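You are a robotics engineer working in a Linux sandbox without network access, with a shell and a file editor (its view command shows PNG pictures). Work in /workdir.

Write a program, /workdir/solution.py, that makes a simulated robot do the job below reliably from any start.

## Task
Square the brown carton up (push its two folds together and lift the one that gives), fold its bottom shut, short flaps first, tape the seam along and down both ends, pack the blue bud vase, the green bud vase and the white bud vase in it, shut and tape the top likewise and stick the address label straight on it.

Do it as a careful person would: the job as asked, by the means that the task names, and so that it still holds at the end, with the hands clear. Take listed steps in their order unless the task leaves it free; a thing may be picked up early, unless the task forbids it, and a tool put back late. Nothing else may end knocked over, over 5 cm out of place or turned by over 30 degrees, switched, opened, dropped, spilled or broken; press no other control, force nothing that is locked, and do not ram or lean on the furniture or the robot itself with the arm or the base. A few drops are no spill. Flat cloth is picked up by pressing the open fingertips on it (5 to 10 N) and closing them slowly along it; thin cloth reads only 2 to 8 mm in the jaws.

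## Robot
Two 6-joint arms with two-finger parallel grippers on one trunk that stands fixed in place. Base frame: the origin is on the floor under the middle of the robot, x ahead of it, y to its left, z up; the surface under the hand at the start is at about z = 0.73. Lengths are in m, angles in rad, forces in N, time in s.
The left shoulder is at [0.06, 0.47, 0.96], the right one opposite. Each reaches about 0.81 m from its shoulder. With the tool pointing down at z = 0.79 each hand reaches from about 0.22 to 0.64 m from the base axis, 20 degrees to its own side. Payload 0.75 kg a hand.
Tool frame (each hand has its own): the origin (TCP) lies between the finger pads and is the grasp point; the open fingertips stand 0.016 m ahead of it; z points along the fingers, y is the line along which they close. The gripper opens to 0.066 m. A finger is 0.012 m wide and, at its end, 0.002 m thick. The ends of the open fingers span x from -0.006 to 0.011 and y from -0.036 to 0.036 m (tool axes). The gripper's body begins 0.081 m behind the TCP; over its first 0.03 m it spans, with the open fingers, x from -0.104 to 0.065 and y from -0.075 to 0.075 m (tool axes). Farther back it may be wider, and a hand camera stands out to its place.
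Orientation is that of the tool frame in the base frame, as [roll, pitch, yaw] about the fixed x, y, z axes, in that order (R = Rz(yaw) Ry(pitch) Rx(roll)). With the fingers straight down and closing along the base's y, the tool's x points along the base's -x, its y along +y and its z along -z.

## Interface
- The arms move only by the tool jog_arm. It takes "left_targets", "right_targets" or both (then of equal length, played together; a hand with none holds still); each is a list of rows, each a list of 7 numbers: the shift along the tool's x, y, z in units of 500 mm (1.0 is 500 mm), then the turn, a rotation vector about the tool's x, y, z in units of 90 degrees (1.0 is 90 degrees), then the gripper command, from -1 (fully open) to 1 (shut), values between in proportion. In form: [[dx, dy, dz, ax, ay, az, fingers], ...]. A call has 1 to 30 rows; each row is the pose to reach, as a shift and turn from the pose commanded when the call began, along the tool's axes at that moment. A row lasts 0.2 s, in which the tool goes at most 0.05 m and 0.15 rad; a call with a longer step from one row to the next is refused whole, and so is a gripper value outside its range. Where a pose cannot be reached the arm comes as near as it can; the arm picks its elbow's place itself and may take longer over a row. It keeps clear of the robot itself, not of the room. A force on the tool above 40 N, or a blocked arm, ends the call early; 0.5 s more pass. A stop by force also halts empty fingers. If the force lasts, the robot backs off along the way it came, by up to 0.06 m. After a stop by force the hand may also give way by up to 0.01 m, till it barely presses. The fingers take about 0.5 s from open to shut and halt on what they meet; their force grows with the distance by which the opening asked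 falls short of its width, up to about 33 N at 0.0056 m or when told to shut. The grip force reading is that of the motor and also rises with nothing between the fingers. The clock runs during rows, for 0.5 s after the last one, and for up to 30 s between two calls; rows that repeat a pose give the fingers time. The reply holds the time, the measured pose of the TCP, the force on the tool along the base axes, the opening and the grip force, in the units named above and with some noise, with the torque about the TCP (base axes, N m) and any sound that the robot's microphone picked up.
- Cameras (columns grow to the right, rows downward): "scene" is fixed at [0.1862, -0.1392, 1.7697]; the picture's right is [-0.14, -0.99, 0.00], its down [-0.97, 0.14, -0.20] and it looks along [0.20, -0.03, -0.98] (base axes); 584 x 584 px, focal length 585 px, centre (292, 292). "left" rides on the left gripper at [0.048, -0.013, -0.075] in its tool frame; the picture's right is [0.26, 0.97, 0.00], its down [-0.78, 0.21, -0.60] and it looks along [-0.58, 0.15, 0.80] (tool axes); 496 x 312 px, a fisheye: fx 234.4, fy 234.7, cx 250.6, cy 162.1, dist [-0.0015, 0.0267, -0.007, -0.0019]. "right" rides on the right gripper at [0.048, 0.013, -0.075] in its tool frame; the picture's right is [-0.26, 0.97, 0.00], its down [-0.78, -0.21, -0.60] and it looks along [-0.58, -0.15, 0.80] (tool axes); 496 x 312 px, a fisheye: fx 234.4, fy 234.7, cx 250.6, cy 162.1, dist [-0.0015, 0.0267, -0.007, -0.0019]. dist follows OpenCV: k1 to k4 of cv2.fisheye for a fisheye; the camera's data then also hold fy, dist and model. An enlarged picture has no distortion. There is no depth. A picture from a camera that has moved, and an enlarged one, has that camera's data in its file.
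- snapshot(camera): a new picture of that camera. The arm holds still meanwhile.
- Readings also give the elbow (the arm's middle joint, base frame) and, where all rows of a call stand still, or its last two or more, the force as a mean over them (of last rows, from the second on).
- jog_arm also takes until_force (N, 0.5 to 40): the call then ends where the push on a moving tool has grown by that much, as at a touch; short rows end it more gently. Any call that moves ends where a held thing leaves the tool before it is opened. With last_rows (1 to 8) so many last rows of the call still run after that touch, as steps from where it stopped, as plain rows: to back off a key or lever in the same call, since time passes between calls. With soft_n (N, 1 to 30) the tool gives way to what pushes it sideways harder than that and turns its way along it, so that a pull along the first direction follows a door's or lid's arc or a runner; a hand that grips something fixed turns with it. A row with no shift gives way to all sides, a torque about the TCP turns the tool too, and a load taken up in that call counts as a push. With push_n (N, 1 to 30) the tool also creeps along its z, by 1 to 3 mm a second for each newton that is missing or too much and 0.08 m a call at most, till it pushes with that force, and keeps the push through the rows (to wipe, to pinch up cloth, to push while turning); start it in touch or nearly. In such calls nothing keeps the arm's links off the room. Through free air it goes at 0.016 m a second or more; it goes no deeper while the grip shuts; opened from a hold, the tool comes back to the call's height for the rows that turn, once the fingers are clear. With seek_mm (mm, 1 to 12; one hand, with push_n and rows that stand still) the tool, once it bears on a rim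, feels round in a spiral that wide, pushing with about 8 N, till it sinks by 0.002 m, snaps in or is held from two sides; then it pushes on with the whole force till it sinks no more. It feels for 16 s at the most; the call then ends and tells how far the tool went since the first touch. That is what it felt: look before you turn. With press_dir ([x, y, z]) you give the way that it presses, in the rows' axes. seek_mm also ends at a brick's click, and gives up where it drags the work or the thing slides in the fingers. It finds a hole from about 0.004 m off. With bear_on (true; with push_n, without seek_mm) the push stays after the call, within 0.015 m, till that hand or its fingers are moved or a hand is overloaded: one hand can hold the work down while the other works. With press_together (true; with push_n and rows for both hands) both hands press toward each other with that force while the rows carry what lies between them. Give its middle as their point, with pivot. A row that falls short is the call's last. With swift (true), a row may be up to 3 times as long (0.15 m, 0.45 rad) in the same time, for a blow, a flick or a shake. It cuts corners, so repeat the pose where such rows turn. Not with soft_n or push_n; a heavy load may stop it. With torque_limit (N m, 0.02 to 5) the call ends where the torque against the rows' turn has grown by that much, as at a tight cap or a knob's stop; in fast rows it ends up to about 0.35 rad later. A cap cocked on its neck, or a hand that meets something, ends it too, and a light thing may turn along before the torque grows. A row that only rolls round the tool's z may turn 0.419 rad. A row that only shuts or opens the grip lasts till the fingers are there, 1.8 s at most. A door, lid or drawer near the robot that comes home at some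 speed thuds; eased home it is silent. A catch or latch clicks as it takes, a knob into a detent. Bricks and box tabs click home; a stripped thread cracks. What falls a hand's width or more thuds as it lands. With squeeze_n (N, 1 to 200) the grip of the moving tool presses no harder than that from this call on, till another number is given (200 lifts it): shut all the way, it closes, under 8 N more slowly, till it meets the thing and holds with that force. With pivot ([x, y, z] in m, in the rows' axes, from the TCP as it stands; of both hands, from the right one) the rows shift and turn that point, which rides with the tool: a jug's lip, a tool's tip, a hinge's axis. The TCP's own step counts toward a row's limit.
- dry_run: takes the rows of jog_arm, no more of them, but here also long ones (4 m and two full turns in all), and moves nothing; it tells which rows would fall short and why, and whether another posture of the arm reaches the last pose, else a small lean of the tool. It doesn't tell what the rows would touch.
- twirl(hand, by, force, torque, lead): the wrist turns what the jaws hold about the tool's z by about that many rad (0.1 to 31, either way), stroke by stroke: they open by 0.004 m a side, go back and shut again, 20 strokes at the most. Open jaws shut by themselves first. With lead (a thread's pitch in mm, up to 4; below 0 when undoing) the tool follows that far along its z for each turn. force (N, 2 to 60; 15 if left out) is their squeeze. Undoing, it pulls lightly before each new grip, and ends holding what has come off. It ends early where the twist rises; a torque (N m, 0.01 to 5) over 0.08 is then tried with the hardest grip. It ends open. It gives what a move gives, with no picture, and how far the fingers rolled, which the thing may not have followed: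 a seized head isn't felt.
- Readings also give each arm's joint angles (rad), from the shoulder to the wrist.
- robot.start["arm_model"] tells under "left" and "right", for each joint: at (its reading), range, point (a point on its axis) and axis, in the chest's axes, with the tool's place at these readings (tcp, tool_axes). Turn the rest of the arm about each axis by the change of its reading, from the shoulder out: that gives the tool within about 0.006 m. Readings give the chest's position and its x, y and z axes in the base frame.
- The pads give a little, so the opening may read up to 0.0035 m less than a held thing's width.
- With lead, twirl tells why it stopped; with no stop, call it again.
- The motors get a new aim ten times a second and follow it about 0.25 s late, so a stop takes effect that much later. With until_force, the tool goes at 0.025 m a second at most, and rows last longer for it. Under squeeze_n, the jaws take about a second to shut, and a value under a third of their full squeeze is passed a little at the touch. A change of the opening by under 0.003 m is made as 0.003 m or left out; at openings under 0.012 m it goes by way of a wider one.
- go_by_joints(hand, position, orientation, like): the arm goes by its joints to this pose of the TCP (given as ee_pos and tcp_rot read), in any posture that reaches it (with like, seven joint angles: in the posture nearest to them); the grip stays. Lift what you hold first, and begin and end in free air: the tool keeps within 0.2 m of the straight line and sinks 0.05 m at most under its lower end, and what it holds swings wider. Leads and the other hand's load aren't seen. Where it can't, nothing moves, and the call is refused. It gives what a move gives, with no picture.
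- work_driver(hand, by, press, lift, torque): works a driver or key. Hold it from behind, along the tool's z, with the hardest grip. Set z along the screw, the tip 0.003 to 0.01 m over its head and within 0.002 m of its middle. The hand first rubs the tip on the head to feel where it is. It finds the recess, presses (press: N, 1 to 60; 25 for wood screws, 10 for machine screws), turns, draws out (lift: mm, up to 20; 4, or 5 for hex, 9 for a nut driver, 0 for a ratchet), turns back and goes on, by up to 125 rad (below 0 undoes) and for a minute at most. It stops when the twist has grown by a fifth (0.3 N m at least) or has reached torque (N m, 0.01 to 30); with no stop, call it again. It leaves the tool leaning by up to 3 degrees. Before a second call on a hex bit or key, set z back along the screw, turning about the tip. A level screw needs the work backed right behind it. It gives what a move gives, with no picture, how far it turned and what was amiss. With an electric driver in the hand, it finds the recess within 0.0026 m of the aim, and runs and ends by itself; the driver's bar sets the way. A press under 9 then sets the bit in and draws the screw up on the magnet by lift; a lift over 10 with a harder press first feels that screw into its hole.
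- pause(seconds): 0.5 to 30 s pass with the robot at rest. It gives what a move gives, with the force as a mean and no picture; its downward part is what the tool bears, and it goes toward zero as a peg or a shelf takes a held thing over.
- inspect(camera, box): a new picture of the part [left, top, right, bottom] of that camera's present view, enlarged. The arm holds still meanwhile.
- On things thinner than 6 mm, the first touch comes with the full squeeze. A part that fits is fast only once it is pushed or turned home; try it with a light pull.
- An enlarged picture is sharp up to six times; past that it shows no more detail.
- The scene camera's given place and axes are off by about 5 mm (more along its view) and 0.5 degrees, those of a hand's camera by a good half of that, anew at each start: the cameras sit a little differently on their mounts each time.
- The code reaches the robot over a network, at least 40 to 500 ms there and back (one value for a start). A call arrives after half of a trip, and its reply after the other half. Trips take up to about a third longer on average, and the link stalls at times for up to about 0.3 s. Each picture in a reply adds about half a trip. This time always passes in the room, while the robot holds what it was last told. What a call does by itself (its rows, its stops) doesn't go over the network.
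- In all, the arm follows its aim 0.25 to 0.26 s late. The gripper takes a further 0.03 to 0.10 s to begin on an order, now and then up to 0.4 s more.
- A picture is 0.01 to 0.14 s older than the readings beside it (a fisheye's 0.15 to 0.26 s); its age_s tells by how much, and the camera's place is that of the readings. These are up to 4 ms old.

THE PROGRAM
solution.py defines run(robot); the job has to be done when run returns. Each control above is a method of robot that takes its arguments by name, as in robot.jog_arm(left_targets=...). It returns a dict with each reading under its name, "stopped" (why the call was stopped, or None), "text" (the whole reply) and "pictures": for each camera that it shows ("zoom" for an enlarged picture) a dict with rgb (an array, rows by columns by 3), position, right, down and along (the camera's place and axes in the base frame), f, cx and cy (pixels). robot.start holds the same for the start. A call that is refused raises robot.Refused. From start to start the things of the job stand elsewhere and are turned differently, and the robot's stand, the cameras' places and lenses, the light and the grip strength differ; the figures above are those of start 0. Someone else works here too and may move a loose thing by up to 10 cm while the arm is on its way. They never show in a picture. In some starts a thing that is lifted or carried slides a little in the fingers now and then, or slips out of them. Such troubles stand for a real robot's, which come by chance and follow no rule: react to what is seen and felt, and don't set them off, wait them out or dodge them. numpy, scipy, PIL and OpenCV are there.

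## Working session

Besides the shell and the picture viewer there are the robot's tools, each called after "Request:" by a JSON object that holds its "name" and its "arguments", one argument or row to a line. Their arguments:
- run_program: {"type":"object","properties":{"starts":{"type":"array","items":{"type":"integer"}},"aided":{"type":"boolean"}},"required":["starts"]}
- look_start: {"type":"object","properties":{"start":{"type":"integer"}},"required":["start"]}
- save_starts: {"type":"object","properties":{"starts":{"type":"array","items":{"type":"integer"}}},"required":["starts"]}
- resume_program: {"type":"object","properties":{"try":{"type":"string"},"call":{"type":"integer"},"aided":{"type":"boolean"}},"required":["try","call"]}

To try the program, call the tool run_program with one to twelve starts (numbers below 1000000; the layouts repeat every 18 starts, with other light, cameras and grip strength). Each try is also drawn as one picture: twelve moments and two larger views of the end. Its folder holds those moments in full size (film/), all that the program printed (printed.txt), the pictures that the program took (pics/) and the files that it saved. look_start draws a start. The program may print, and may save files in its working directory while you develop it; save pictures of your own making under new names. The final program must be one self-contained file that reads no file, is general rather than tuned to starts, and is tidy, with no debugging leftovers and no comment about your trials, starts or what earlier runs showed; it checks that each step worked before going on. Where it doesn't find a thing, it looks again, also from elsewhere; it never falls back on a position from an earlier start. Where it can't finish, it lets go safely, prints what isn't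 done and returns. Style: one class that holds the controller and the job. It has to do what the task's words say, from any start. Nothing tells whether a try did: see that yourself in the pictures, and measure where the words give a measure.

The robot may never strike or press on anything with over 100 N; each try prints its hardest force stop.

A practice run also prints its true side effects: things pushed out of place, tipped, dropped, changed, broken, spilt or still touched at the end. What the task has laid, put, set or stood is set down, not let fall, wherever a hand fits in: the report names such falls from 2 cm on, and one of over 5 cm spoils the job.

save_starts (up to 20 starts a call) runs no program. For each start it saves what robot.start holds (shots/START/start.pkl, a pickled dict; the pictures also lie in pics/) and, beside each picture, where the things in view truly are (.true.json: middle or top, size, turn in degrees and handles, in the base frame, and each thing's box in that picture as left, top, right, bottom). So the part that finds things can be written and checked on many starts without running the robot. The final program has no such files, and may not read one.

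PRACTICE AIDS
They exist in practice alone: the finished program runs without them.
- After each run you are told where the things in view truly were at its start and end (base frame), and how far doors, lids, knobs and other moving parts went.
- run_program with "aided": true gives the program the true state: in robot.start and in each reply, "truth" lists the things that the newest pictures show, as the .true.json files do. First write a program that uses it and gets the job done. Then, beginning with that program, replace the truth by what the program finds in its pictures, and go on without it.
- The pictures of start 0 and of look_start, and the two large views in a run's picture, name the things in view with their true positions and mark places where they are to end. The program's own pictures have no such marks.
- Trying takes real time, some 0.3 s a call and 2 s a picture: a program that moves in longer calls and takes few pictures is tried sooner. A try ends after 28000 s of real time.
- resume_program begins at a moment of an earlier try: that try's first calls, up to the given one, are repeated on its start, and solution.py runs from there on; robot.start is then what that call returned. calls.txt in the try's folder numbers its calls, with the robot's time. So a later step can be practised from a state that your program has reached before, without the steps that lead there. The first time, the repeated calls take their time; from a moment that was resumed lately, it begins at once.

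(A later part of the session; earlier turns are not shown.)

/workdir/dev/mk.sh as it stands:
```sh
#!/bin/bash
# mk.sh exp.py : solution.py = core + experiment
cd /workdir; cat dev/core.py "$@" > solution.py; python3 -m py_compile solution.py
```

```bash
cd /workdir/src; cat 7_find.py
```

```text
    # ------------------------------------------------------------ finding things

    def find_flat(self, guess=(0.42, -0.22, -np.pi / 2), reach=0.28):
        """Place of the flat carton, and the scene view that shows it. Where that camera misses it, a hand looks too."""
        def sought(views):
            place, score = seek(views, 'brown', flat_shape, guess, reach, np.arange(-90, 90, 4) * DEG, 0.006)
            return place if score > 0.2 else None

        self.scene = self.snapshot('scene')
        place = sought(self.true(self.scene))
        if place is None:
            place = self.search_table('the flat carton', 'right', [*guess[:2], TABLE], 0.4, sought)
            self.park('right')
        view = self.zoom([*place[:2], TABLE], 0.24)
        place, share, _ = refine(self.true(view), 'brown', flat_shape, place, [0.02, 0.02, 0.1])
        if share < 0.4:
            raise Trouble('the flat carton was not found')
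        return place, view

    def measure_flat(self, count):
        """Finds the flat carton and calibrates the arms and cameras on it."""
        self.park()
        place, view = self.find_flat()
        self.blocks.setdefault('wall', [(pose([0.4, place[1] - WALL_GAP - 0.5, 1]), np.array([1, 0.5, 1]))])
        for _ in range(3):
            views, first = [view], place
            for side in SIDES:
                views += self.tour(side, [*place[:2], TABLE], 0.34, count)
                self.park(side)
            place, view = self.find_flat(first, 0.14)
            if norm(place[:2] - first[:2]) < 0.003 and abs(place[2] - first[2]) < DEG:
                break
        else:
            raise Trouble('the flat carton does not keep still')
        for _ in range(2):
            traced = [(view, len(self.places), trace_flat(*self.true(view), place)) for view in views]
            sightings = self.sightings + [sighting for sighting in traced if sighting[2] is not None]
            self.errors, places = calibrate(sightings, self.places + [place], self.errors)
            place = places[-1]
        self.sightings = [(dict(view, rgb=None, maps=None), k, edges) for view, k, edges in sightings]
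        self.places = places
        if min(sum(view['camera'] == side for view, _, _ in sightings) for side in SIDES) < 3:
            raise Trouble('the hands did not see enough of the flat carton')
        self.note_tube([*place, FLAT_SKEW])

    def search(self, what, centre, half, tour, fit):
        """Looks with the scene camera, whose view an arm may block, and along a hand's tour till the fit succeeds."""
        views = self.true(self.zoom(centre, half))
        for view in tour:
            views += self.true(view)
            for some in (views, views[1:], views[-1:])[:len(views) - 1]:
                found = fit(some)
                if found is not None:
                    return found
        raise Trouble(what + ' was not found')

    def search_table(self, what, side, centre, distance, fit):
        return self.search(what, centre, 0.25, self.tour(side, centre, distance, 5, (60, 72, 85)), fit)

    def ground(self, points):
        """Height of what a vase would stand on at these points."""
        over_board = block_distance(board_blocks(self.board)[0], points * [1, 1, 0] + BOARD_TOP * Z) < 0.001
        return np.where(over_board, BOARD_TOP, TABLE)

    def note_vase(self, colour, foot):
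        self.vases[colour], self.blocks[colour] = foot, vase_blocks(foot)

    def find_vases(self, colours):
        """Finds the board and the vases that are still to be packed."""
        def fit(views):
            board, score = seek(views, 'wood', board_shape, [0.38, 0.08, 0], 0.22, np.arange(0, 180, 5) * DEG)
            self.board, share, _ = refine(views, 'wood', board_shape, board, [0.02, 0.02, 0.1])
            feet = [seek_vase(views, colour, np.array([*board[:2], BOARD_TOP]), 0.2, self.ground) for colour in colours]
            return feet if score > 0.2 and share > 0.4 and all(foot is not None for foot in feet) else None

        guess = (0.38, 0.08) if self.board is None else self.board[:2]
        for colour, foot in zip(colours, self.search_table('a vase', 'left', [*guess, BOARD_TOP], 0.32, fit)):
            self.note_vase(colour, foot)
        self.blocks['board'] = board_blocks(self.board)

    def find_label(self):
        def fit(views):
            feeder, _ = seek(views, 'navy', feeder_shape, [0.55, 0.05, 0], 0.25, np.arange(-45, 45, 6) * DEG, 0.005)
            label, score = seek(views, 'paper', label_shape, feeder * [1, 1, 0], 0.045,
                                np.arange(-60, 61, 4) * DEG, 0.003)
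            label, share, _ = refine(views, 'paper', label_shape, label, [0.02, 0.02, 0.1], (0.006, 0.003))
            return label if score > 0.18 and share > 0.4 else None

        guess = (0.53, 0.06) if self.label is None else self.label[:2]
        self.label = self.search_table('the label', 'left', [*guess, LABEL_Z], 0.28, fit)
        self.blocks['feeder'] = feeder_blocks(self.label)

    def find_gun(self):
        """Finds the tape gun on the right of the table or, if it was not laid back, any way up round where it fell."""
        def fit(views):
            shapes = [partial(gun_shape, flipped=flipped) for flipped in faces]
            fits = [seek(views, 'red', shape, [*guess[:2], 0], reach, np.arange(-turn, turn + 1, 4) * DEG)
                    for shape in shapes]
            best = np.argmax([score for _, score in fits])
            gun, share, hits = refine(views, 'red', shapes[best], fits[best][0], [0.02, 0.02, 0.1])
            self.note('gun fit', len(views), gun * [1, 1, 1 / DEG], [round(fit[1], 2) for fit in fits], share, hits)  # dev
            return (gun, faces[best]) if fits[best][1] > 0.2 and share > 0.4 - 0.1 * faces[best] and hits > 40 else None

        if self.gun_home is None:
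            guess = np.array([0.58, self.tube[1] - 0.33]) if self.gun is None else self.gun[:2]
            centre, reach, turn, faces = guess + [-0.15, 0.03], 0.22, 60, [False]
        else:
            centre, guess, reach, turn, faces = self.fallen, self.fallen, 0.4, 180, [False, True]
        self.gun, self.flipped = self.search_table('the tape gun', 'right', [*centre[:2], GUN_Z], 0.36, fit)
        self.blocks['gun'] = gun_blocks(self.gun, self.flipped)
        self.fallen = apply(gun_frame(self.gun, self.flipped), (GUN_HUB + GUN_HANDLE) / 2)

    def keep_watch(self):
        """Looks whether someone has moved the things that stand about, and finds those anew that are moved or lost."""
        self.park()
        before, self.watched = self.watched, self.snapshot('scene')
        finders = [(list(self.vases), partial(self.find_vases, list(self.vases))), (['feeder'], self.find_label),
                   (['gun'], self.find_gun)]
        self.note('watch', [round(float(changed(*self.true(before or self.watched, self.watched), self.blocks[name])), 2) for names, _ in finders for name in names if name in self.blocks])  # dev
        for names, find in finders if self.edge else ():
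            if any(name not in self.blocks or changed(*self.true(before, self.watched), self.blocks[name]) > 0.4
                   for name in names):
                with suppress(Trouble):
                    find()
                self.park()
        if self.site is not None and min(work_margins(self.site, self.obstacles(['carton']), self.edge)) < 0:
            self.site = plan_work(self.obstacles(['carton']), self.edge)[0]

    def note_carton(self, solids, place):
        self.blocks['carton'] = carton_blocks(solids, level(*place[:2], TABLE, place[2]))

    def note_tube(self, tube):
        self.tube, self.stands = np.array(tube), False
        self.note_carton(tube_shape(self.tube, self.upright), self.tube)

    def find_tube(self):
        """Measures the opened carton as it lies, from the scene camera and the right hand. Tells how well it fits."""
        guess, shape = self.tube, partial(tube_shape, shut=self.upright)
        self.park('left')
        views = [*self.tour('right', [*guess[:2], 0.79], 0.36, 2 + self.retrying, (35, 50))]
        self.park('right')
        views.append(self.zoom([*guess[:2], 0.8], 0.3))
        fits = []
        for skew in np.array([90] if self.upright else [90, 65, 40, 20, 5]) * DEG:
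            start, _ = seek(self.true(views[-1]), 'brown', shape, skewed(guess, skew), 0.12,
                            np.arange(-40, 41, 4) * DEG, 0.005)
            fits.append(refine(self.true(*views), 'brown', shape, start, [0.02, 0.02, 0.1, 0.3],
                               (0.02, 0.012, 0.006, 0.003)))
            if fits[-1][1] > 0.7:
                break
        tube, share, _ = max(fits, key=lambda fit: fit[1])
        self.note('tube', tube[:2], tube[2:] / DEG, share)  # dev
        if share < 0.4:
            raise Trouble('the lying carton was not found')
        self.note_tube(tube)
        return share

    def measure_tube(self):
        """Measures the lying carton, however far it has been opened."""
        if self.lifted:
            self.find_tube()
            self.lifted = self.tube[3] > 5 * DEG
        if not self.lifted:
            self.measure_flat(3)

    def lies_still(self):
        view = self.true(self.zoom([*self.tube[:2], TABLE], 0.26))
        now, share, _ = refine(view, 'brown', lambda p: tube_shape([*p, self.tube[3]], self.upright), self.tube[:3],
                               [0.02, 0.02, 0.1], (0.02, 0.01, 0.004))
        leniency = 1 + 2 * np.sin(self.tube[3])
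        self.note('lies', (now - self.tube[:3]) * [1000, 1000, 1 / DEG], share)  # dev
        return share > 0.45 and np.all(np.abs(now - self.tube[:3]) < leniency * np.array([0.004, 0.004, 2 * DEG]))

    def note_box(self, place, short, long):
        """Notes where the carton is expected to stand, square, with its short and long flaps at these angles."""
        self.box, self.stands = np.array([*place[:3], np.pi / 2, *np.array([short, long, short, long]) * DEG]), True
        self.note_carton(box_shape(self.box, self.upright), self.box)

    def fit_box(self, views, guess, reaches=(0.015, 0.008, 0.004, 0.003)):
        spread = [0.02, 0.02, 0.1, 0.05] + [0.15] * 4
        return refine(views, 'brown', partial(box_shape, upright=self.upright), guess, spread, reaches)[:2]

    def find_box(self):
        """Measures the standing carton and its flaps with all cameras. Tells how well it fits."""
        def sought(flaps, degrees):
            shape, turns = partial(box_shape, upright=self.upright), np.arange(-degrees, degrees + 1, 4) * DEG
            return seek(self.true(views[0]), 'brown', shape, [*self.box[:3], np.pi / 2, *flaps], 0.14, turns)[0]

        self.park()
        views = [self.zoom(standing(self.box, self.upright)[:3, 3] + 0.03 * Z, 0.27)]
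        guess = sought(self.box[4:], 40)
        self.note_carton(box_shape(guess, self.upright), guess)
        for side in SIDES:
            views += self.tour(side, standing(guess, self.upright)[:3, 3], 0.36, 1 + self.retrying, (40, 50, 60))
            self.park(side)
        fits = [self.fit_box(self.true(*views), guess)]
        for flaps in FLAP_STATES if fits[0][1] < 0.65 or self.retrying else ():
            fits.append(self.fit_box(self.true(*views), sought(np.tile(flaps, 2) * DEG, 88)))
        box, share = max(fits, key=lambda fit: fit[1] + 0.03 * (fit is fits[0]))
        self.note('box', box[:2], box[2:] / DEG, [round(fit[1], 2) for fit in fits[1:]], share)  # dev
        if share < 0.5:
            raise Trouble('the standing carton was not found')
        box[4:] = np.roll(box[4:], 2 * (abs(wrap(box[2] - self.site[2])) > np.pi / 2))
        box[2] = self.site[2] + wrap(2 * (box[2] - self.site[2])) / 2
        self.box = box
        self.note_carton(box_shape(box, self.upright), box)
        return share

    def find_carton(self, shut):
        """Finds out whether the carton lies or stands and, once its bottom is shut, which way up."""
        lying_fit = standing_fit = 0
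        self.upright, self.tube = shut, laid(self.site) if shut else self.tube
        with suppress(Trouble):
            lying_fit = self.find_tube()
        self.upright = False
        self.note_box(self.site, 90 * shut, 90 * shut)
        with suppress(Trouble):
            standing_fit = self.find_box()
        if not lying_fit and not standing_fit:
            raise Trouble('the carton was not found')
        if lying_fit > standing_fit:
            self.upright = shut
            self.note_tube(self.tube)
        elif shut and not self.seam_is_taped():
            self.upright = True
            self.note_box(self.box, 0, 0)

    def follow_box(self, angles=None):
        """Checks with the scene camera that the carton has shifted little, and gives its frame as it stands now."""
        self.box[4:] = self.box[4:] if angles is None else np.array(angles) * DEG
        view = self.true(self.zoom(standing(self.box, self.upright)[:3, 3], 0.22))
        now, share = self.fit_box(view, self.box, (0.015, 0.008, 0.004))
        self.note('still', (now - self.box)[:2] * 1000, (now - self.box)[2:] / DEG, share)  # dev
        if share < 0.45 or norm(now[:2] - self.box[:2]) > 0.018 or abs(now[2] - self.box[2]) > 8 * DEG:
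            raise Trouble('the carton has been moved')
        self.box[:3] = now[:3]
        return standing(self.box, self.upright)
```

```bash
cd /workdir/src; sed -n 1,432p 5_moves.py
```

```text
# ---------------------------------------------------------------- the room, and hand poses for the steps

TABLE_BLOCK = (pose([0.6, 0, TABLE - 0.1]), np.array([0.45, 1.5, 0.1]))
EASEL = (pose([0.736, 0, 0.837], spin(1, 29 * DEG)), np.array([0.05, 1.5, 0.15]))
UNKNOWN = (pose([0.42, -0.2, TABLE]), np.array([0.2, 0.6, 0.1]))  # stands in for the things till they are found
WALL_GAP = 0.64  # from the flat carton to the wall on the right
# The robot's platform and the arms' feet, with the distance that it keeps from them.
BODY = [(pose([-0.03, 0, 0.7]), np.array([0.218, 0.62, 0.116])),
        (pose([0.06, 0.47, 0.87]), np.array([0.075, 0.075, 0.1])),
        (pose([0.06, -0.47, 0.87]), np.array([0.075, 0.075, 0.1]))]
PARK = {side: postures(side, pose(SHOULDER[side] + 0.25 * toward(SIGN[side] * 1.1) + 0.04 * Z,
                                  tool(SIGN[side] * 1.1, 90)))[0] for side in SIDES}


def viewpoints(side, target, distance, pitches):
    """Easy postures in which a hand's camera has a point in the free part of its picture, from farther if need be."""
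    found = []
    for stretch, drop in ((1, 0), (1.15, 7), (1.3, 15), (1.45, 22)):
        sight = MOUNT[side] + stretch * distance * unit([-0.36, -0.09 * SIGN[side], 0.93])
        for turn, pitch, roll in itertools.product(range(-60, 61, 20), pitches, range(-135, 181, 45)):
            R = tool(bearing(target - SHOULDER[side]) + turn * DEG, pitch - drop, roll)
            found += [q for q in postures(side, pose(target - R @ sight, R))[:1] if ease(q) > 0.15 and abs(q[3]) < 1.7]
        if len(found) > 30:
            break
    return np.array(found).reshape(-1, 6)


def spare(points, blocks):
    return min(block_distance(block, points).min() for block in blocks)


def leeway(side, poses, opening, blocks):
    """How much an arm has to spare along poses, among the blocks and in its joints (a radian counts as 0.1 m)."""
    qs = easiest(side, poses)
    if qs is None:
        return -1.0
    return min(0.1 * ease(qs), room(side, qs, blocks, hand_points(side, opening)).min())


def best_of(candidates, margins):
    """The candidate whose least margin is the greatest, and that margin."""
    best = (None, -np.inf)
    for candidate in candidates:
        least = np.inf
        for margin in margins(candidate):
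            least = min(least, margin)
            if least <= best[1]:
                break
        else:
            best = (candidate, least)
    return best


# Squaring. The floor frame lies on the table under the lower long wall; x runs from the left fold to the right one.

def floor_frame(place):
    skew = place[3] if len(place) > 3 else FLAT_SKEW
    return level(*(place[:2] - HALF_W * np.cos(skew) * toward(place[2])[:2]), TABLE, place[2])


def skewed(place, skew):
    """The place (x, y, yaw, skew) that a lying carton has when it is opened so far."""
    return np.array([*apply(floor_frame(place), HALF_W * np.cos(skew) * X)[:2], place[2], skew])


def backstop(roll, u, height, pitch=56):
    """The shut left hand behind the left fold."""
    return tip_at([u, 0, height], tool(0, pitch, roll), 0.002)


def backstop_way(G, roll):
    return [G @ backstop(roll, *spot)
            for spot in ((-0.112, 0.1), (-0.115, 0), (-0.1, 0), (-0.106, 0.011, 46), (-0.125, 0.1))]


def lifter(u, height, pitch=72):
    """The open right hand with its lower fingertip at the right fold."""
    return tip_at([u, 0, height], tool(np.pi, pitch, 90), 0.002, -WIDE / 2)


def raising(degrees, pitch=72):
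    """The right hand on the arc that the right fold takes as the carton opens."""
    radius = 2 * HALF_W - np.interp(degrees, [2, 20], [0, 0.001])
    height = np.interp(degrees, [2, 20], [0.005, CARD]) + radius * np.sin(degrees * DEG)
    return lifter(0.0985 + radius * np.cos(degrees * DEG), height, pitch)


def bending(degrees, gap=0.0):
    """Past square the fold would bite the finger in it, so the other finger goes on, on the upper wall."""
    spot = [0.033 + 2 * HALF_W * np.cos(degrees * DEG), 0, 2 * CARD + 2 * HALF_W * np.sin(degrees * DEG) + gap]
    return tip_at(spot, tool(np.pi, 96, 90), 0.002, WIDE / 2)


def raising_push(degrees):
    """The push on that fold: against the creases, and along the wall so that the carton neither tips nor slides off."""
    c, s = np.cos(degrees * DEG), np.sin(degrees * DEG)
    across = np.interp(degrees, [2, 25, 70, 128, 135], [0, 3, 5, 6, 8])
    along = np.interp(degrees, [2, 6, 25, 45, 75, 88, 100, 120], [9, 16, 15, 11, 7, 22, 22, 9])
    return across * np.array([-s, 0, c]) - along * np.array([c, 0, s])


def holding(roll, degrees):
    """The left hand's pose and push while the carton opens; it leans back to keep clear of the rising wall."""
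    part = np.interp(degrees, [50, 90], [0, 1])
    return (backstop(roll, -0.1015 - 0.003 * part, 0.002 + 0.009 * part, 56 - 10 * part), np.array([4, 0, -1]))


def dragging(place, height):
    """The open right hand upright on the flat carton."""
    return level(*place[:2], TABLE, place[2]) @ tip_at([0.025, 0, height], tool(np.pi / 2, 90))


def dragging_way(place, site):
    """That hand's poses and pushes. The carton turns with it only while it slides, so it also runs in small circles."""
    parts = np.linspace(0, 1, 13 + int(abs(site[2] - place[2]) / (1.3 * DEG)))[:, None]
    phase = np.arange(len(parts))[:, None] * np.pi / 4
    radius = min(0.007, 0.05 * abs(site[2] - place[2])) * np.minimum(1, np.minimum(phase, phase[::-1]) / np.pi)
    places = place + np.minimum(1.15 * parts, 1) * (site - place) + radius * (np.cos(phase) * X + np.sin(phase) * Y)
    pulls = 2.5 * unit(np.diff(places, axis=0) * [1, 1, 0])
    return [(dragging(spot, 0.0095), pull - 6 * Z) for spot, pull in zip(places[1:], pulls)]


def pushing_way(board, turn, distance, pitch, roll):
    """The open right hand's poses to slide the board along one of its axes: down before it (three), along, and away."""
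    way = toward(board[2] + turn * np.pi / 2)
    edge, R = [*board[:2], TABLE + 0.009] - way * BOARD_HALF[turn % 2], tool(bearing(way), pitch, roll)
    spots = ((-0.02, 0.07), (-0.015, 0.02), (-0.012, 0), (distance, 0), (distance - 0.01, 0.003), (-0.005, 0.09))
    return [tip_at(edge + way * along + up * Z, R, 0.007 if roll else -0.001) for along, up in spots]


def plan_push(flat, board, distance, fixed, vases):
    """The best way (turn, pitch, roll) to slide the board so far to the left, and the margin that squaring then has."""
    def margins(push):
        poses = pushing_way(board, push[0], distance, *push[1:])
        yield 0.015 - 0.0001 * abs(push[1] - 58) - 0.00001 * push[2]
        yield leeway('right', poses, WIDE, fixed)
        yield leeway('right', poses[:3], WIDE, vases)

    best = (None, -np.inf)
    for turn in range(4):
        slide = distance * toward(board[2] + turn * np.pi / 2)
        slid = [(shifted(T, slide), half) for T, half in board_blocks(board) + vases]
        if slide[1] > 0.4 * distance and spare(apply(slid[0][0], BOARD_POINTS), fixed) > 0.005:
            push, margin = best_of(itertools.product([turn], (58, 50, 65, 72), (0, 180)), margins)
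            if margin > 0.002:
                best = max(best, (push, plan_squaring(flat, fixed + slid)[1]), key=lambda pair: pair[1])
    return best


def pinching(hinge, heading, pitch, roll=-90, skew=0):
    """The right hand on a long flap that points toward it. Askew, the hand turns in its pads' plane."""
    R = tool(heading, pitch, roll)
    return tip_at(hinge - R[:, 2] * 0.022, R @ spin(1, skew * DEG), 0)


def standing_way(tube, frame, roll, skew, pitch):
    """That hand's poses to the lying carton's upper flap (four), on till the carton stands in a frame, and away."""
    hinge = apply(lying(*tube), [HALF_W * np.cos(tube[3]), HALF_W * np.sin(tube[3]) + CARD / 2, LONG_H])
    end = apply(frame, [0, -HALF_W - CARD / 2, LONG_H - 0.0005])
    heading, turned, top = tube[2] + np.pi / 2, bearing(-frame[:3, 1]), max(end[2], 0.86) + 0.073
    back = 0.05 * toward(heading)
    spots = [(hinge + offset, heading, pitch) for offset in (0.06 * Z - back, -0.008 * Z - back, -0.008 * Z, 0 * Z)]
    spots += [([*hinge[:2], top], heading, 70), ([*end[:2], top], turned, 97), (end, turned, 95),
              (end + 0.09 * Z, turned, 85)]
    return [pinching(*spot, roll, skew) for spot in spots]


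OPENING_POSES = [lifter(0.255, 0), *map(raising, (20, 45, 70, 90)), *map(bending, (90, 112, 135))]
FLAT_POINTS = grid(np.linspace(-0.165, 0.165, 12), np.linspace(-0.114, 0.114, 9), [0.006])
BOARD_POINTS = grid(*[np.linspace(-1, 1, 11)] * 2, [0]) * BOARD_HALF
LEFT_WALL = grid(np.linspace(0, 0.13, 8), np.linspace(-0.112, 0.112, 11), [0])
LEANING_POINTS = np.vstack(LEFT_WALL @ spin(1, np.arange(92, 137, 11) * DEG)) + [-0.103, 0, 0]


def squaring_margins(place, site, blocks):
    """Yields the margins (m) of dragging the flat carton from its place to a site and of squaring it there."""
    G = floor_frame(site)
    yield 0.03 - 0.01 * norm(site[:2] - place[:2]) - 0.002 * abs(site[2] - place[2])
    flat = apply(level(*site[:2], TABLE, site[2]), FLAT_POINTS)
    yield min(flat[:, 0].min() - 0.2, apply(G, [[-0.115, 0, 0], [0.25, 0, 0]])[:, 0].min() - 0.28)
    yield spare(np.vstack([flat, apply(G, LEANING_POINTS)]), blocks)
    yield max(leeway('left', backstop_way(G, roll), 0, blocks) for roll in (-90, 90))
    yield leeway('right', [G @ T for T in OPENING_POSES], WIDE, blocks)
    hinge, heading = apply(G, [0, -LONG_H, 0.135]), site[2] + np.pi / 2
    yield leeway('right', [pinching(hinge - toward(heading) * back, heading, 30) for back in (0.05, 0)], WIDE, blocks)
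    way = [spare(apply(level(*p[:2], TABLE, p[2]), FLAT_POINTS), blocks) for p in np.linspace(place, site, 6)]
    yield min(way) if min(way) < way[0] - 0.002 else np.inf


def best_site(ranges, favourite, margins):
    """The site (x, y, yaw) with the best margins, on a grid and then on a finer one round its best."""
    sites = grid(*ranges)
    site, _ = best_of(sites[np.argsort(norm((sites - favourite) * [1, 1, 0.1]))], margins)
    return best_of(site + grid(*[np.array([0, -1, 1, -2, 2]) * (values[1] - values[0]) / 3 for values in ranges]),
                   margins)


def plan_squaring(place, blocks):
    ranges = np.arange(0.34, 0.48, 0.018), np.arange(-0.36, -0.15, 0.018), np.arange(-105, -49, 9) * DEG
    return best_site(ranges, [0.39, -0.28, -1.35], lambda site: squaring_margins(place, site, blocks))


# Flaps, tape and turning over; all in the frame of the standing carton. A waypoint is a pose and a push.

NEAR, FRONT, FAR, BACK = range(4)
STRADDLE, TWO_TIPS, TUCKING = 0.034, 0.05, 0.052  # openings
TUCKING_SLIDE = 0.009  # how far the empty carton gives way to the finger that tucks its far flap
CLAMP, LIFTING_CLAMP = 7, 10  # forces
WORK_SITE = np.array([0.4, -0.19, 147 * DEG])


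def on_flap(flap, degrees, radius, gap):
    """A spot over a flap's outer face, and the push there that bends the flap so far."""
    out, c, s = toward(flap * np.pi / 2), np.cos(degrees * DEG), np.sin(degrees * DEG)
    half, height, width = (HALF_W, LONG_H, 1) if flap % 2 else (HALF_L, SHORT_H, 0.45)
    face, moment = out * c + Z * s, width * np.interp(degrees, [-30, 0, 25, 90, 135], [-0.22, 0, 0.21, 0.35, 0.45])
    spot = out * (half + CARD / 2) + Z * height + (Z * c - out * s) * radius + face * (CARD / 2 + gap)
    return spot, -face * moment / radius


def spreading(side, degrees):
    """A half open hand astride a long flap, its inner finger on the flap."""
    flap, R = (BACK, tool(np.pi, 45)) if side == 'left' else (FRONT, tool(0, 70))
    spot, push = on_flap(flap, degrees, 0.047, -CARD)
    return tip_at(spot + 0.03 * X, R, y=-STRADDLE / 2), push * (degrees < 0)


def folding_short(side, degrees, gap=0.0):
    flap, R = (NEAR, tool(np.pi, 40)) if side == 'left' else (FAR, tool(0, np.interp(degrees, [0, 90], [62, 85]), 90))
    spot, push = on_flap(flap, degrees, 0.045, gap + 0.0025)
    return tip_at(spot, R), push


def tucking(flap, x, depth, force=0, opening=TUCKING):
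    """The right hand upright astride an end wall, its inner fingertip on the short flap so far from the middle."""
    middle = toward(flap * np.pi / 2) * (x + opening / 2) + [0, -0.002, SHORT_H - depth]
    return tip_at(middle, tool(0, 90, 90)), -Z * force


def folding_long(side, degrees, gap=0.0):
    flap, R = (BACK, tool(135 * DEG, 40)) if side == 'left' else (FRONT, tool(-90 * DEG, 33))
    spot, push = on_flap(flap, degrees, 0.05, gap + 0.003)
    return tip_at(spot + 0.02 * X, R), push


def holding_down(opening, roll, force, gap=0.0):
    """The left hand with a fingertip on the shut back flap; opened and rolled level, it holds the front one too."""
    return tip_at([0.02, -0.017, LONG_H + CARD / 2 + gap], tool(135 * DEG, 40, roll), 0.007, opening / 2), -Z * force


def holding_aside(y, gap=0.0, down=0, along=0):
    """The left hand with both fingertips on the back flap, lying low so that the tape gun can pass."""
    return tip_at([0.03, y, LONG_H + CARD / 2 + gap], tool(120 * DEG, 30), 0.007), along * X - down * Z


def clamping(side, y, z, gap=0.0, force=0):
    """A shut hand on an end wall."""
    R = tool(-192 * DEG, 48) if side == 'left' else tool(-28 * DEG, 48)
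    return tip_at([-SIGN[side] * (HALF_L + CARD + gap), y, z], R, -0.001), SIGN[side] * force * X


def laid(site):
    """The place of a carton that has been laid on its back wall from a site."""
    return np.array([*apply(standing(site, False), -0.032 * Y)[:2], site[2] - np.pi, np.pi / 2])


def towing_way(box, site, upright, flap, roll, skew):
    """A hand's poses to pinch an upright long flap, to draw the carton by it to a site, and away."""
    hinge = toward(flap * np.pi / 2) * (HALF_W + CARD / 2) + LONG_H * Z
    hand = pinching(hinge, flap * np.pi / 2, 90 - box[4 + flap] / DEG, roll, skew)
    way = [standing(place, upright) @ hand for place in np.linspace(box[:3], site, 6)]
    return [raised(way[0], 0.06), *way, raised(way[-1], 0.06)]


GUN_GRASP, GUN_OPENING = pose([-0.185, 0.0335, -0.009], tool(0, 51, 180)), 0.053
GUN_POINTS = np.vstack([drum(GUN_HUB, (0.055, -0.028), (0.055, 0.028))[::2],
                        grid((0.012, -0.03), (-0.012, 0.03), (-0.028, 0.028)),
                        grid((-0.2, -0.25, -0.3), (0.022, 0.045), (-0.015, 0.015))])
# Where the roller's axis is when it touches an end wall or the top.
ROLLER_OUT, ROLLER_UP = HALF_L + CARD + 0.012, CARD / 2 + 0.012
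# The heights at which to try sticking the tape on an end wall: for its end, and just under the edge.
LEG_STARTS = (-0.039, -0.038, -0.037, -0.033, -0.028, -0.024)
LEG_TOPS = (-0.012, -0.012, -0.015, -0.009, -0.012, -0.019, -0.024)
LEG_MIDDLE, LEG_ENDS = -0.03, (-0.042, -0.04, -0.042, -0.04, -0.036, -0.03)


def gun_at(x, height, degrees, y=0.0):
    """The upright gun, its roller so high above the long hinges and its handle so far above the way ahead."""
    nose = -np.cos(degrees * DEG) * X - np.sin(degrees * DEG) * Z
    return pose([x, y, LONG_H + height], np.column_stack([nose, np.cross(Y, nose), Y]))


def on_handle(degrees, roll):
    """The right hand on the end of the gun's handle. It points to the nose, from so far round on the red side."""
    return pose([-0.255, 0.0335, 0], tool(0, degrees, roll))


def hanging_way(place, flipped, pitch, roll):
    """That hand's poses down to a lying gun (three), and up till the gun hangs from it."""
    low, high = (gun_frame(place, flipped) @ on_handle(-each if flipped else each, roll) for each in (pitch, 90))
    return [raised(low, 0.1), raised(low, 0.04), raised(low, -0.005 if flipped else 0.003), raised(low, 0.12),
            above('right', high, 0.31)]


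def laying_way(place, roll):
    """That hand's poses to stand the hanging gun on its nose and then to lower the handle round it."""
    nose, handle = np.array([0.012, 0, -0.028]), [-0.274, 0.0335, 0.036]
    arc = [gun_frame(place) @ pose(nose + spin(1, up * DEG) @ handle, tool(0, 86 - 0.27 * up, roll))
           for up in range(84, -1, -7)]
    return [raised(arc[0], 0.04), *arc]


def far_elbow(frame, degrees, grasp=GUN_GRASP):
    """How far the elbow is bent with the gun at the far wall. A nearly stretched arm misreads forces."""
    return max((q[2] for q in postures('right', frame @ gun_at(-0.14, LEG_TOPS[0], degrees) @ grasp)), default=0.0)


TAPE_WAY = [gun_at(-0.135, 0.05, 100, 0.06), gun_at(-0.14, LEG_ENDS[0], 114), gun_at(-0.1, 0.014, 85),
            gun_at(-0.04, 0.014, 85), gun_at(0.02, 0.014, 83), gun_at(0.06, 0.014, 70), gun_at(0.1, 0.014, 55),
            gun_at(0.14, LEG_ENDS[0], 28)]
CARTON_ROOM = np.vstack([grid(np.linspace(-0.105, 0.105, 9), (-half, half), [height - LONG_H])
                         for half, height in ((0.086, 0.004), (0.088, 0.04), (0.1, 0.075))])
WORK_POSES = {'left': [[spreading('left', 18), spreading('left', -28)],
                       [folding_short('left', 0, 0.03), folding_short('left', 95)],
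                       [folding_long('left', -10, 0.02), folding_long('left', 90), holding_down(TWO_TIPS, 0, 0),
                        holding_aside(-0.028)],
                       [clamping('left', 0, 0.08, 0.03), clamping('left', 0, 0.02, 0.025), clamping('left', 0, 0.02)]],
              'right': [[folding_short('right', 0, 0.03), tucking(FAR, 0.07, -0.05), tucking(NEAR, 0.07, 0.035)],
                        [folding_long('right', -10, 0.02), folding_long('right', 90)],
                        [clamping('right', 0, 0.08, 0.03), clamping('right', 0, 0.02, 0.025),
                         clamping('right', 0, 0.02)]]}


def work_margins(site, blocks, edge):
    """Yields the margins (m) of the work on the standing carton at a site, with the table's edge at x = edge."""
    frames = [standing(site, upright) for upright in (True, False)]
    yield 0.03 - 0.03 * norm(site[:2] - WORK_SITE[:2]) - 0.005 * abs(site[2] - WORK_SITE[2])
    yield apply(frames[0], [HALF_L, HALF_W, 0])[0] - edge + 0.03
    yield 0.07 * (far_elbow(frames[1], 120) - 0.84)
    yield spare(apply(frames[0], CARTON_ROOM), blocks)
    for side in SIDES:
        for k, way in enumerate(WORK_POSES[side], 1):
            for frame in frames[:1] if k == len(WORK_POSES[side]) else frames:
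                yield leeway(side, carry(frame, way), STRADDLE, blocks)


def plan_work(blocks, edge):
    ranges = np.arange(0.37, 0.45, 0.015), np.arange(-0.26, -0.15, 0.015), np.arange(130, 165, 6) * DEG
    return best_site(ranges, WORK_SITE, lambda site: work_margins(site, blocks, edge))


# Vases. A vase's frame lies in its foot, x toward the heading of the hand that holds it.

NECK_OPENING = 0.046
VASE_POINTS = drum(0 * Z, (VASE_RADIUS, 0), (VASE_RADIUS, 0.03))[::2]
# Where the vases go: close round the middle, so that the short flaps can be bent down past them. With each: the hand's
# heading and pitches, for its camera to stay inside the flaps, and the side from which the vase is slid into place.
SLOTS = [((-0.021, 0.034), 90, (80, 72, 64), (0.004, -0.007)), ((-0.021, -0.034), -90, (80, 72, 64), (0.004, 0.004)),
         ((0.024, 0.002), -90, (89,), (0.014, 0))]


def on_neck(pitch, back=0.0):
    """A hand with the middle of its fingertips where a vase's neck begins."""
    R = tool(0, pitch)
    return tip_at(0.058 * Z - back * R[:, 2], R, 0.001)


def vase_frame(foot, heading):
    return level(*foot, heading)


def best_hold(side, foot, pitches, blocks):
    """The heading and pitch with which a hand best takes or leaves a vase, and the margin that it has."""
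    def margins(hold):
        yield 0.03 - 0.004 * abs(wrap(hold[0] - ahead)) - 0.0004 * (pitches[0] - hold[1])
        way = [on_neck(hold[1], 0.06), on_neck(hold[1]), raised(on_neck(hold[1]), 0.035)]
        yield leeway(side, carry(vase_frame(foot, hold[0]), way), NECK_OPENING, blocks)

    ahead = bearing(foot - SHOULDER[side])
    return best_of([(ahead + turn * DEG, pitch) for pitch in pitches for turn in (0, 20, -20, 45, -45, 80, -80)],
                   margins)


def packing_way(slot, skew):
    """The vase's frames in the carton's frame, from above the flaps down into its slot."""
    (x, y), heading, _, (dx, dy) = slot
    floor, turn = CARD - LONG_H, spin(2, (heading + skew) * DEG)
    lean = -np.sign(x) * np.interp(abs(x + dx), [0.02, 0.04], [4, 10]) * DEG
    return [pose([x + dx, y + dy, floor + up], spin(1, lean) @ turn) for up in (0.185, 0.105, 0.05, 0.009)] + [
        pose([x, y, floor], spin(1, -np.sign(x) * 4 * DEG) @ turn)]


def plan_relay(pitch, pitches, board, edge, blocks):
    """A free spot on the board or the table where the left hand can set a vase down for the right one."""
    def margins(spot):
        yield 0.03 - 0.02 * abs(spot[0] - 0.36) - 0.02 * abs(spot[1])
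        inside = -block_distance((board[0], BOARD_HALF + Z), spot)
        yield (inside - 0.012) if inside > 0 else min(-inside - 0.02, spot[0] - edge - 0.02)
        yield spare(spot + 0.02 * Z + VASE_POINTS, blocks) - 0.005
        yield best_hold('right', spot, pitches, blocks)[1]
        yield best_hold('left', spot, (pitch,), blocks)[1]

    spots = grid(np.arange(0.3, 0.48, 0.015), np.arange(-0.12, 0.1, 0.015), [TABLE])
    spots[block_distance(board, spots + 0.005 * Z) < 0, 2] = BOARD_TOP
    return best_of(spots[np.argsort(norm(spots[:, :2] - [0.36, 0]))], margins)


# The label. Its frame lies in its middle, x toward the end that the left hand does not hold.

LABEL_PLACE = level(0, -0.032, LONG_H + CARD / 2, np.pi)
LABEL_OPENING = 0.022


def on_label(skew, pitch, lean, back=0.0, up=0.0):
    """The left hand on one end of the label, which leans on the other. Askew, the hand turns in its pads' plane."""
    tip = spin(1, lean * DEG) @ (-0.068 * X) + spin(1, pitch * DEG) @ (-0.022 * X) + [LABEL_HALF[0] - back, 0, up]
    return tip_at(tip, tool(0, pitch, -90) @ spin(1, skew * DEG))


def peeling_way(skew):
    return [on_label(skew, 28, *spot)
            for spot in ((0, 0.042, -0.007), (0, 0.002, -0.007), (0,), (20,), (35,), (35, 0.01, 0.03))]


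def sticking_way(skew, pitch):
    return [on_label(skew, pitch, *spot)
            for spot in ((pitch + 7, 0, 0.03), (pitch + 7,), (25,), (12,), (0,), (0, 0.03, 0.014))]


def pressing(x, y, gap=0.0, force=0):
    """The shut right hand on the label."""
    return tip_at([x, y, gap], tool(150 * DEG, 66), -0.001), -Z * force
```

```bash
cd /workdir; ls runs 2>/dev/null | tail -3; cat dev/flt.sh; cat dev/sum.sh; ls -d */ | head -40
```

```text
150_start4067
150_start4068
150_start4069
#!/bin/bash
# flt.sh RUN STEP : the log of one step without tracebacks
awk "/^STEP $2 /,/^STEP $(($2+1)) /" /workdir/runs/$1/log.txt | grep -v "^  File\|^    [a-z~^].*(\|Traceback\|^ *[~^]*$\|^<run_path>" | cut -c1-${W:-150}
#!/bin/bash
# sum.sh RUNPREFIX: compact per-start summary of taping and checks
for d in /workdir/runs/$1_start*; do f=$d/log.txt; [ -f $f ] || continue
echo "$(basename $d) grip $(grep -m1 '   handle' $f | awk '{print $3}') dabs $(grep -c '^   gun \[ *-\?0.14 ' $f) legs $(grep '    leg ' $f | awk '{s=$3; sub(/\.\..*/,"",s); printf "%d ",2+2*length(s)}') label $(grep 'label on' $f | tail -1 | sed 's/.*\[\(.*\)\].*/\1/' | tr -s ' ') hold $(grep '   hold' $f | sed 's/.*hold //' | tr -d ' \n')"
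done
__pycache__/
dev/
pics/
runs/
shots/
src/
src_bak1/
src_bak10/
src_bak11/
src_bak12/
src_bak13/
src_bak14/
src_bak2/
src_bak3/
src_bak4/
src_bak5/
src_bak6/
src_bak7/
src_bak8/
src_bak9/
start0/
view/
```

```bash
cd /workdir/src; cat dev.py; cat x/r1.py; cat mk.sh; sed -n 1,137p 2_models.py | grep -n -i -A8 "vase" | head -60
```

```text
# ================================================================ development only
import pickle, time, traceback, builtins
LOG = open('log.txt', 'w', buffering=1)
def print(*a, loud=False):
    builtins.print(*a, file=LOG)
    if loud or globals().get('LOUD'): builtins.print(*a)
np.set_printoptions(precision=3, suppress=True, linewidth=200)


def true_box(things):
    A, B = [], []
    side = {'left': (-0.10175, 0, 0.0445), 'right': (0.10175, 0, 0.0445), 'front': (0, 0.06675, 0.048), 'back': (0, -0.06675, 0.048)}
    for t in things:
        w = t['name'].split()
        if w[:2] != ['brown', 'carton'] or w[-1] == 'inside': continue
        x, y, h = side['front' if len(w) == 2 else w[2]]
        if w[-1] == 'flap': A.append([x, y, h if w[3] == 'top' else -h]); B.append(t['pivot'])
        else: A.append([x, y, 0]); B.append(t['centre'])
    if len(A) < 3: return None
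    A, B = np.array(A), np.array(B); R = Rotation.align_vectors(B - B.mean(0), A - A.mean(0))[0].as_matrix()
    return pose(B.mean(0) - R @ A.mean(0), R)


def true_gun(things, guess):
    g = [t for t in things if t['name'] == 'red tape gun']
    if not g: return None
    g = g[0]
    def T(v): return pose(guess[:3, 3] + v[:3], Rotation.from_rotvec(v[3:]).as_matrix() @ guess[:3, :3])
    def f(v):
        G = T(v); x = G[:3, 0]
        r = [G[:3] @ [-0.1415, 0.051, 0, 1] - g['centre'], G[:3] @ [-0.2345, 0.0335, 0, 1] - g['handles'][0], [0.1 * (np.arccos(G[2, 2]) - g['tilt'] * DEG)], 0.002 * v[3:], [0.1 * (x[1] * np.cos(g['yaw'] * DEG) - x[0] * np.sin(g['yaw'] * DEG))]]
        r.append([0.5 * (np.abs(G[2, :3]) @ [0.307, 0.125, 0.058] - g['foot_top_z'][1] + g['foot_top_z'][0])])
        return np.concatenate(r)
    return T(min((least_squares(f, np.r_[0, 0, 0, guess[:3, 1] * a]) for a in (0.01, 0.3, -0.3)), key=lambda r: r.cost).x)


class Spy:
    """Passes calls on to the robot and keeps the last reply, the truth and the time."""
    def __init__(self, robot):
        self.inner, self.start, self.Refused = robot, robot.start, robot.Refused
        self.things, self.known, self.time, self.calls, self.last = [], {}, 0, 0, robot.start
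    def __getattr__(self, name):
        def call(**k):
            try: r = getattr(self.inner, name)(**k)
            except self.Refused as e:
                print('   refused', name, str(e)[:120]); raise
            self.calls += 1; self.time = r.get('time', self.time)
            if 'left_ee_pos' in r: self.last = r
            if r.get('truth'):
                self.things = r['truth']
                for t in r['truth']: self.known[t['name']] = t
            extra = [l[:150] for l in r['text'].split('\n') if l and ('reach' in l or not l.startswith(('left', 'right', 'time', 'chest', 'stops so far', 'heard: rip')))]
            if extra and name in ('jog_arm', 'go_by_joints'): print('   >>', self.calls, extra)
            return r
        return call


class Dev(Packer):
    def __init__(self, robot, state=None):
        self.shots = []; self.tag = ''; self.log = []
        super().__init__(Spy(robot))
        if state:
            d = pickle.load(open('/workdir/runs/' + state + '.pkl', 'rb')); self.robot.calls = d.pop('calls'); self.robot.known = d.pop('known')
            d['order'] = {s: Order(*o) for s, o in d['order'].items()}
            d['load'] = {s: Load(*o) for s, o in d['load'].items()}
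            self.__dict__.update(d); self.stands = d.get('stands', self.box is not None)
            if self.leads['left'][1, 1] > 0.011: self.leads = {side: np.zeros((2, 6)) for side in SIDES}
            if 'STOOD' in globals(): self.__dict__.update(STOOD)
    def developed(self, picture, camera):
        v = super().developed(picture, camera)
        with open('shots.stream', 'ab') as f: pickle.dump(dict({k: x for k, x in v.items() if k != 'maps'}, call=self.robot.calls, truth=self.robot.things, tag=self.tag, errors=self.errors.copy(), white=np.median(self.whites[camera], axis=0) if self.whites[camera] else np.ones(3), qs=dict(self.q)), f)
        return v
    def play(self, orders, *a, **k):
        super().play(orders, *a, **k); self.jot(orders, 'jog')
    def send_by_joints(self, side, order):
        r = super().send_by_joints(side, order); self.jot([side], 'joints'); return r
    def jot(self, sides, how):
        r = self.robot.last
        self.log += [(s, how, self.q[s].copy(), tuple(self.order[s]), np.r_[r[s + '_force'], r[s + '_wrist_torque']], self.tag, self.load[s].mass) for s in sides]
    def mark(self, name):
        self.wait(0.5)
        d = {k: v for k, v in self.__dict__.items() if k not in ('robot', 'shots', 'sightings', 'log') and not callable(v)}
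        d['order'] = {s: tuple(o) for s, o in self.order.items()}; d['load'] = {s: tuple(o) for s, o in self.load.items()}; d['calls'] = self.robot.calls; d['known'] = self.robot.known
        d['sightings'] = [({k: x for k, x in v.items() if k not in ('maps', 'rgb')}, k, e) for v, k, e in self.sightings]
        pickle.dump(d, open(name + '.pkl', 'wb')); print('MARK', name, 'call', self.robot.calls, 't', self.robot.time)
    def note(self, *what): print('  ', *what)
    def attempt(self, name, step):
        self.tag = name; self.count = getattr(self, 'count', -1) + 1; self.mark('m%d' % self.count); print('STEP', self.count, name)
        try: return super().attempt(name, step)
        finally:
            self.see('after'); self.vrep()
            if self.box is not None and 'label' in name: self.lab('label')
    def recover(self):
        print('TROUBLE', self.count, 'call', self.robot.calls, traceback.format_exc().strip().split('\n')[-1][-90:], loud=True); print(traceback.format_exc()[-900:]); self.rep(); self.see('trouble', half=0.4)
        print('  things', [(t['name'], t['centre'], t.get('tilt')) for t in self.robot.things if 'carton' not in t['name']])
        try: return super().recover()
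        except Exception: print('IN RECOVER', traceback.format_exc()[-500:]); raise
    def save(self):
        pickle.dump(dict(shots=self.shots, errors=self.errors, known=self.robot.known, log=self.log), open('shots.pkl', 'wb'))
    def flaps(self):
        return ' '.join(''.join(w[0] for w in t['name'].split()[2:]) + '=%.1f' % t['now'] for t in sorted(self.robot.things, key=lambda t: t['name']) if 'now' in t)
    def grasp_from_truth(self):
        G0 = self.at('right') @ inverse(self.grasp); G = true_gun(self.robot.things, G0); B = true_box(self.robot.things)
        if G is None or B is None: return print('   gun unseen')
        G = shifted(G, standing(self.box, self.upright)[:3, 3] - B[:3, 3]) if not hasattr(self, 'gauge') else shifted(G, self.gauge)
        D = inverse(G0) @ G
        print('    gun slip', np.round(rotation_vector(D[:3, :3]) / DEG, 1), np.round(D[:3, 3] * 1000), 'roller', apply(inverse(standing(self.box, self.upright)), G[:3, 3]) - LONG_H * Z, self.opening['right'], len(self.heard), self.heard[-1:])
        return G
    def lab(self, tag):
        self.zoom(standing(self.box, True)[:3, 3] + 0.05 * Z, 0.12); B = true_box(self.robot.things)
        for t in self.robot.things:
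            if t['name'] == 'address label' and B is not None:
                B = B @ pose(0 * Z, spin(2, np.pi * (B[:3, 0] @ toward(self.box[2]) < 0)))
                print('   ', tag, np.round(1000 * (apply(inverse(B), t['centre']) - (LONG_H + CARD / 2) * Z), 1), 'yaw %.1f' % ((t['yaw'] - bearing(B[:3, 0]) / DEG) % 180 - 90), t['tilt'], t['foot_top_z'], 'box', B[:2, 3], round(bearing(B[:3, 0]) / DEG, 1))
    def vrep(self):
        B = true_box(self.robot.things)
        if B is not None and self.box is not None:
            if B[2, 2] < 0: return
            B = B @ pose(0 * Z, spin(2, np.pi * (B[:3, 0] @ toward(self.box[2]) < 0)))
            print('    vases', *[(np.round(1000 * (apply(inverse(B), t['centre']) + (LONG_H - CARD / 2 - 0.035) * Z)).astype(int).tolist(), t['tilt']) for t in self.robot.things if t['name'] == 'bud vase'])
    def legs(self, views, frame, side):
        for view in views:
            v = self.true(view)[0]; d = np.arange(0.004, 0.06, 0.002); spots = grid([-SIGN[side] * (HALF_L + CARD)], [0], LONG_H - d)
            middle, *sides = (np.mean([np.log(colours_at(v, apply(frame, spots + (y + e) * Y))) @ [1, -1, 0] for e in np.linspace(-0.006, 0.006, 7)], axis=0) for y in (0.005, -0.04, 0.04))
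            print('    leg', side, ''.join('#' if c > 0.035 else '.' for c in middle - np.maximum(*sides)), '(4mm + 2mm each)')
            yield view
    def rep(self, tag=''):
        r = self.robot.last
        print(' ', tag, *[f"{s[0]} {tip_of(self.at(s))} e{np.round((self.at(s) - self.goal(s))[:3, 3] * 1000).astype(int)} F{np.round(r[s + '_force']).astype(int)}" for s in SIDES])
    def see(self, tag='', at=(0.39, -0.2, 0.82), half=0.22):
        self.tag = tag; self.zoom(np.array(at), half); B = true_box(self.robot.things)
        print(f' [{self.robot.time:.0f}] {tag}:', self.flaps(), '' if B is None else f'box {B[:3, 3]} yaw {bearing(B[:3, 0]) / DEG:.1f} z {B[:3, 2].round(2)}')
        return B


def run(robot):
    job = Dev(robot, globals().get('STATE'))
    t0 = time.time()
    try: experiment(job)
    except Exception: print(traceback.format_exc()[-600:], loud=True)
    finally: job.save(); print('end', job.robot.time, 'calls', job.robot.calls, 'real %.0f' % (time.time() - t0), 'step', getattr(job, 'count', None), 'MB', __import__('resource').getrusage(0).ru_maxrss // 1024, loud=True)

STATE='133_start4032/m5'
def experiment(J):
    k=J.count; J.count-=1
    name,step=J.steps()[k]
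    print('done',J.attempt(name,step),loud=True)
#!/bin/bash
# mk.sh [dev file]: builds solution.py (final when no argument)
cd /workdir/src; cat [0-9]_*.py > lib.py
if [ -n "$1" ]; then cat lib.py dev.py "$1" > ../solution.py; else cat lib.py main.py | grep -v '# dev$' > ../solution.py; fi
python3 -m py_compile ../solution.py
5:VASE_RADIUS, BOARD_TOP, LABEL_Z = 0.0265, TABLE + 0.012, TABLE + 0.075
6-LABEL_HALF = np.array([0.051, 0.03, 0.0001])
7-BOARD_HALF, FEEDER_HALF = np.array([0.095, 0.085, 0.006]), np.array([0.06, 0.06, 0.0375])
8-GUN_Z = TABLE + 0.029
9-GUN_HUB, GUN_HANDLE = np.array([-0.106, 0.06, 0.0]), np.array([-0.227, 0.033, 0.0])
10-GUN_MASS, GUN_CENTRE = 0.4, np.array([-0.11, 0.04, 0.0])
11-
12-
13-def brick(centre, half):
--
106:def vase_shape(foot, colour):
107:    """The glazed part of a vase, above its brown sleeve. The darker the glaze, the more edge is lost in gloss."""
108-    swell = {'blue': 1.0, 'green': 1.035, 'white': 1.095}[colour]
109-    return [solid * [swell, swell, 1] + foot for solid in GLAZE]
110-
111-
112:def vase_blocks(foot):
113:    return [(pose(foot + 0.022 * Z), (VASE_RADIUS, 0.022)), (pose(foot + 0.055 * Z), (0.014, 0.015))]
114-
115-
116-def board_blocks(p):
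117-    return [(level(p[0], p[1], TABLE + BOARD_HALF[2], p[2]), BOARD_HALF)]
118-
119-
120-def feeder_blocks(p):
121-    frame = level(p[0], p[1], LABEL_Z, p[2])
```

```bash
cd /workdir; W=190 dev/flt.sh 150_start4064 1 | grep -v "things\|watch" | head -90
```

```text
STEP 1 squaring the carton
   room -0.0055099770943422225 (0, 58, 0) -0.0004986143970378693
   slid [0.005 0.031] -0.19846888268792745
   slid [0.006 0.039] 0.2491803098954234
   margin -1.0 -0.0004986143970378693
   lies [-0.183 -0.04   0.013] 0.994535519125683
   dragged [ 488.979 -271.257  -85.415] [ 436. -252.  -60.] [0.802 3.628 0.466]
   margin 1.2477172784004787e-05 -0.0004986143970378693
   lies [-0.008  0.    -0.038] 1.0
   touch [-0.102 -0.001  0.002] [0.229 0.    0.01 ]
   36 [-0.102 -0.001  0.002] [ 0.2   -0.001  0.085] 0.3135630075562323
   tube [ 0.424 -0.234] [-60.574  41.002] 0.9182795698924732
Trouble with squaring the carton: the carton is not square.
TROUBLE 1 call 166 <run_path>.Trouble: the carton is not square
   l [0.168 0.256 0.985] e[ 0  3 -1] F[ 2 -5 -1] r [ 0.164 -0.248  0.986] e[-1  0  0] F[ 0  0 -7]
 [330] trouble:  
   tube [ 0.424 -0.233] [-60.564  41.438] 0.8076923076923077
   margin -0.001883759640394367 -0.0004986143970378693
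   lies [ 1.401 -1.435 -0.594] 0.36551724137931035
Trouble with squaring the carton: the flat carton has been moved.
TROUBLE 1 call 199 <run_path>.Trouble: the flat carton has been moved
   l [ 0.343 -0.092  0.767] e[-3  1 -3] F[-3  6  5] r [ 0.501 -0.377  0.78 ] e[-1 -2  0] F[1 0 5]
 [385] trouble:  
   tube [ 0.423 -0.23 ] [-61.221  25.264] 0.9321192052980133
   margin -0.00490803242112375 -0.0004986143970378693
   lies [-0.29  -0.555 -0.026] 0.9939024390243902
   tube [ 0.431 -0.239] [-60.935  10.109] 0.9761904761904762
   dragged [ 425.551 -235.146  -61.221] [ 436. -252.  -60.] [-5.324 12.948 -0.935]
   margin -0.00459705057181857 -0.0004986143970378693
   lies [-0.06  -0.247  0.111] 0.9937106918238994
   touch [-0.101 -0.003  0.002] [ 0.226 -0.001  0.026]
   36 [-0.097 -0.002  0.006] [ 0.196 -0.006  0.074] 0.2992285609229222
Trouble with squaring the carton: the fold did not give.
TROUBLE 1 call 258 <run_path>.Trouble: the fold did not give
   l [ 0.347 -0.086  0.741] e[ 1 -1  0] F[  8 -13  -8] r [ 0.503 -0.367  0.754] e[2 1 2] F[-14  -1   5]
 [501] trouble:  
   tube [ 0.419 -0.212] [-62.84    9.532] 0.9151234567901234
   margin -0.013232177385225991 0.0030507342914944096
   lies [-0.428 -0.318 -0.042] 0.9875
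   tube [ 0.406 -0.235] [-98.668   9.515] 0.9837133550488599
   dragged [ 419.394 -212.63   -62.84 ] [ 406. -240.  -99.] [0.339 5.351 0.332]
   margin -0.0011255785019241033 0.0030507342914944096
   lies [0.234 0.03  0.086] 1.0
   touch [-0.101  0.     0.002] [ 0.227 -0.     0.025]
   36 [-0.106  0.003 -0.   ] [0.196 0.001 0.083] 0.3130930232814309
   tube [ 0.414 -0.173] [-97.397  91.671] 0.8491171749598716
 [696] after:  
MARK m2 call 346 t 698.4
STEP 2 standing the carton
```

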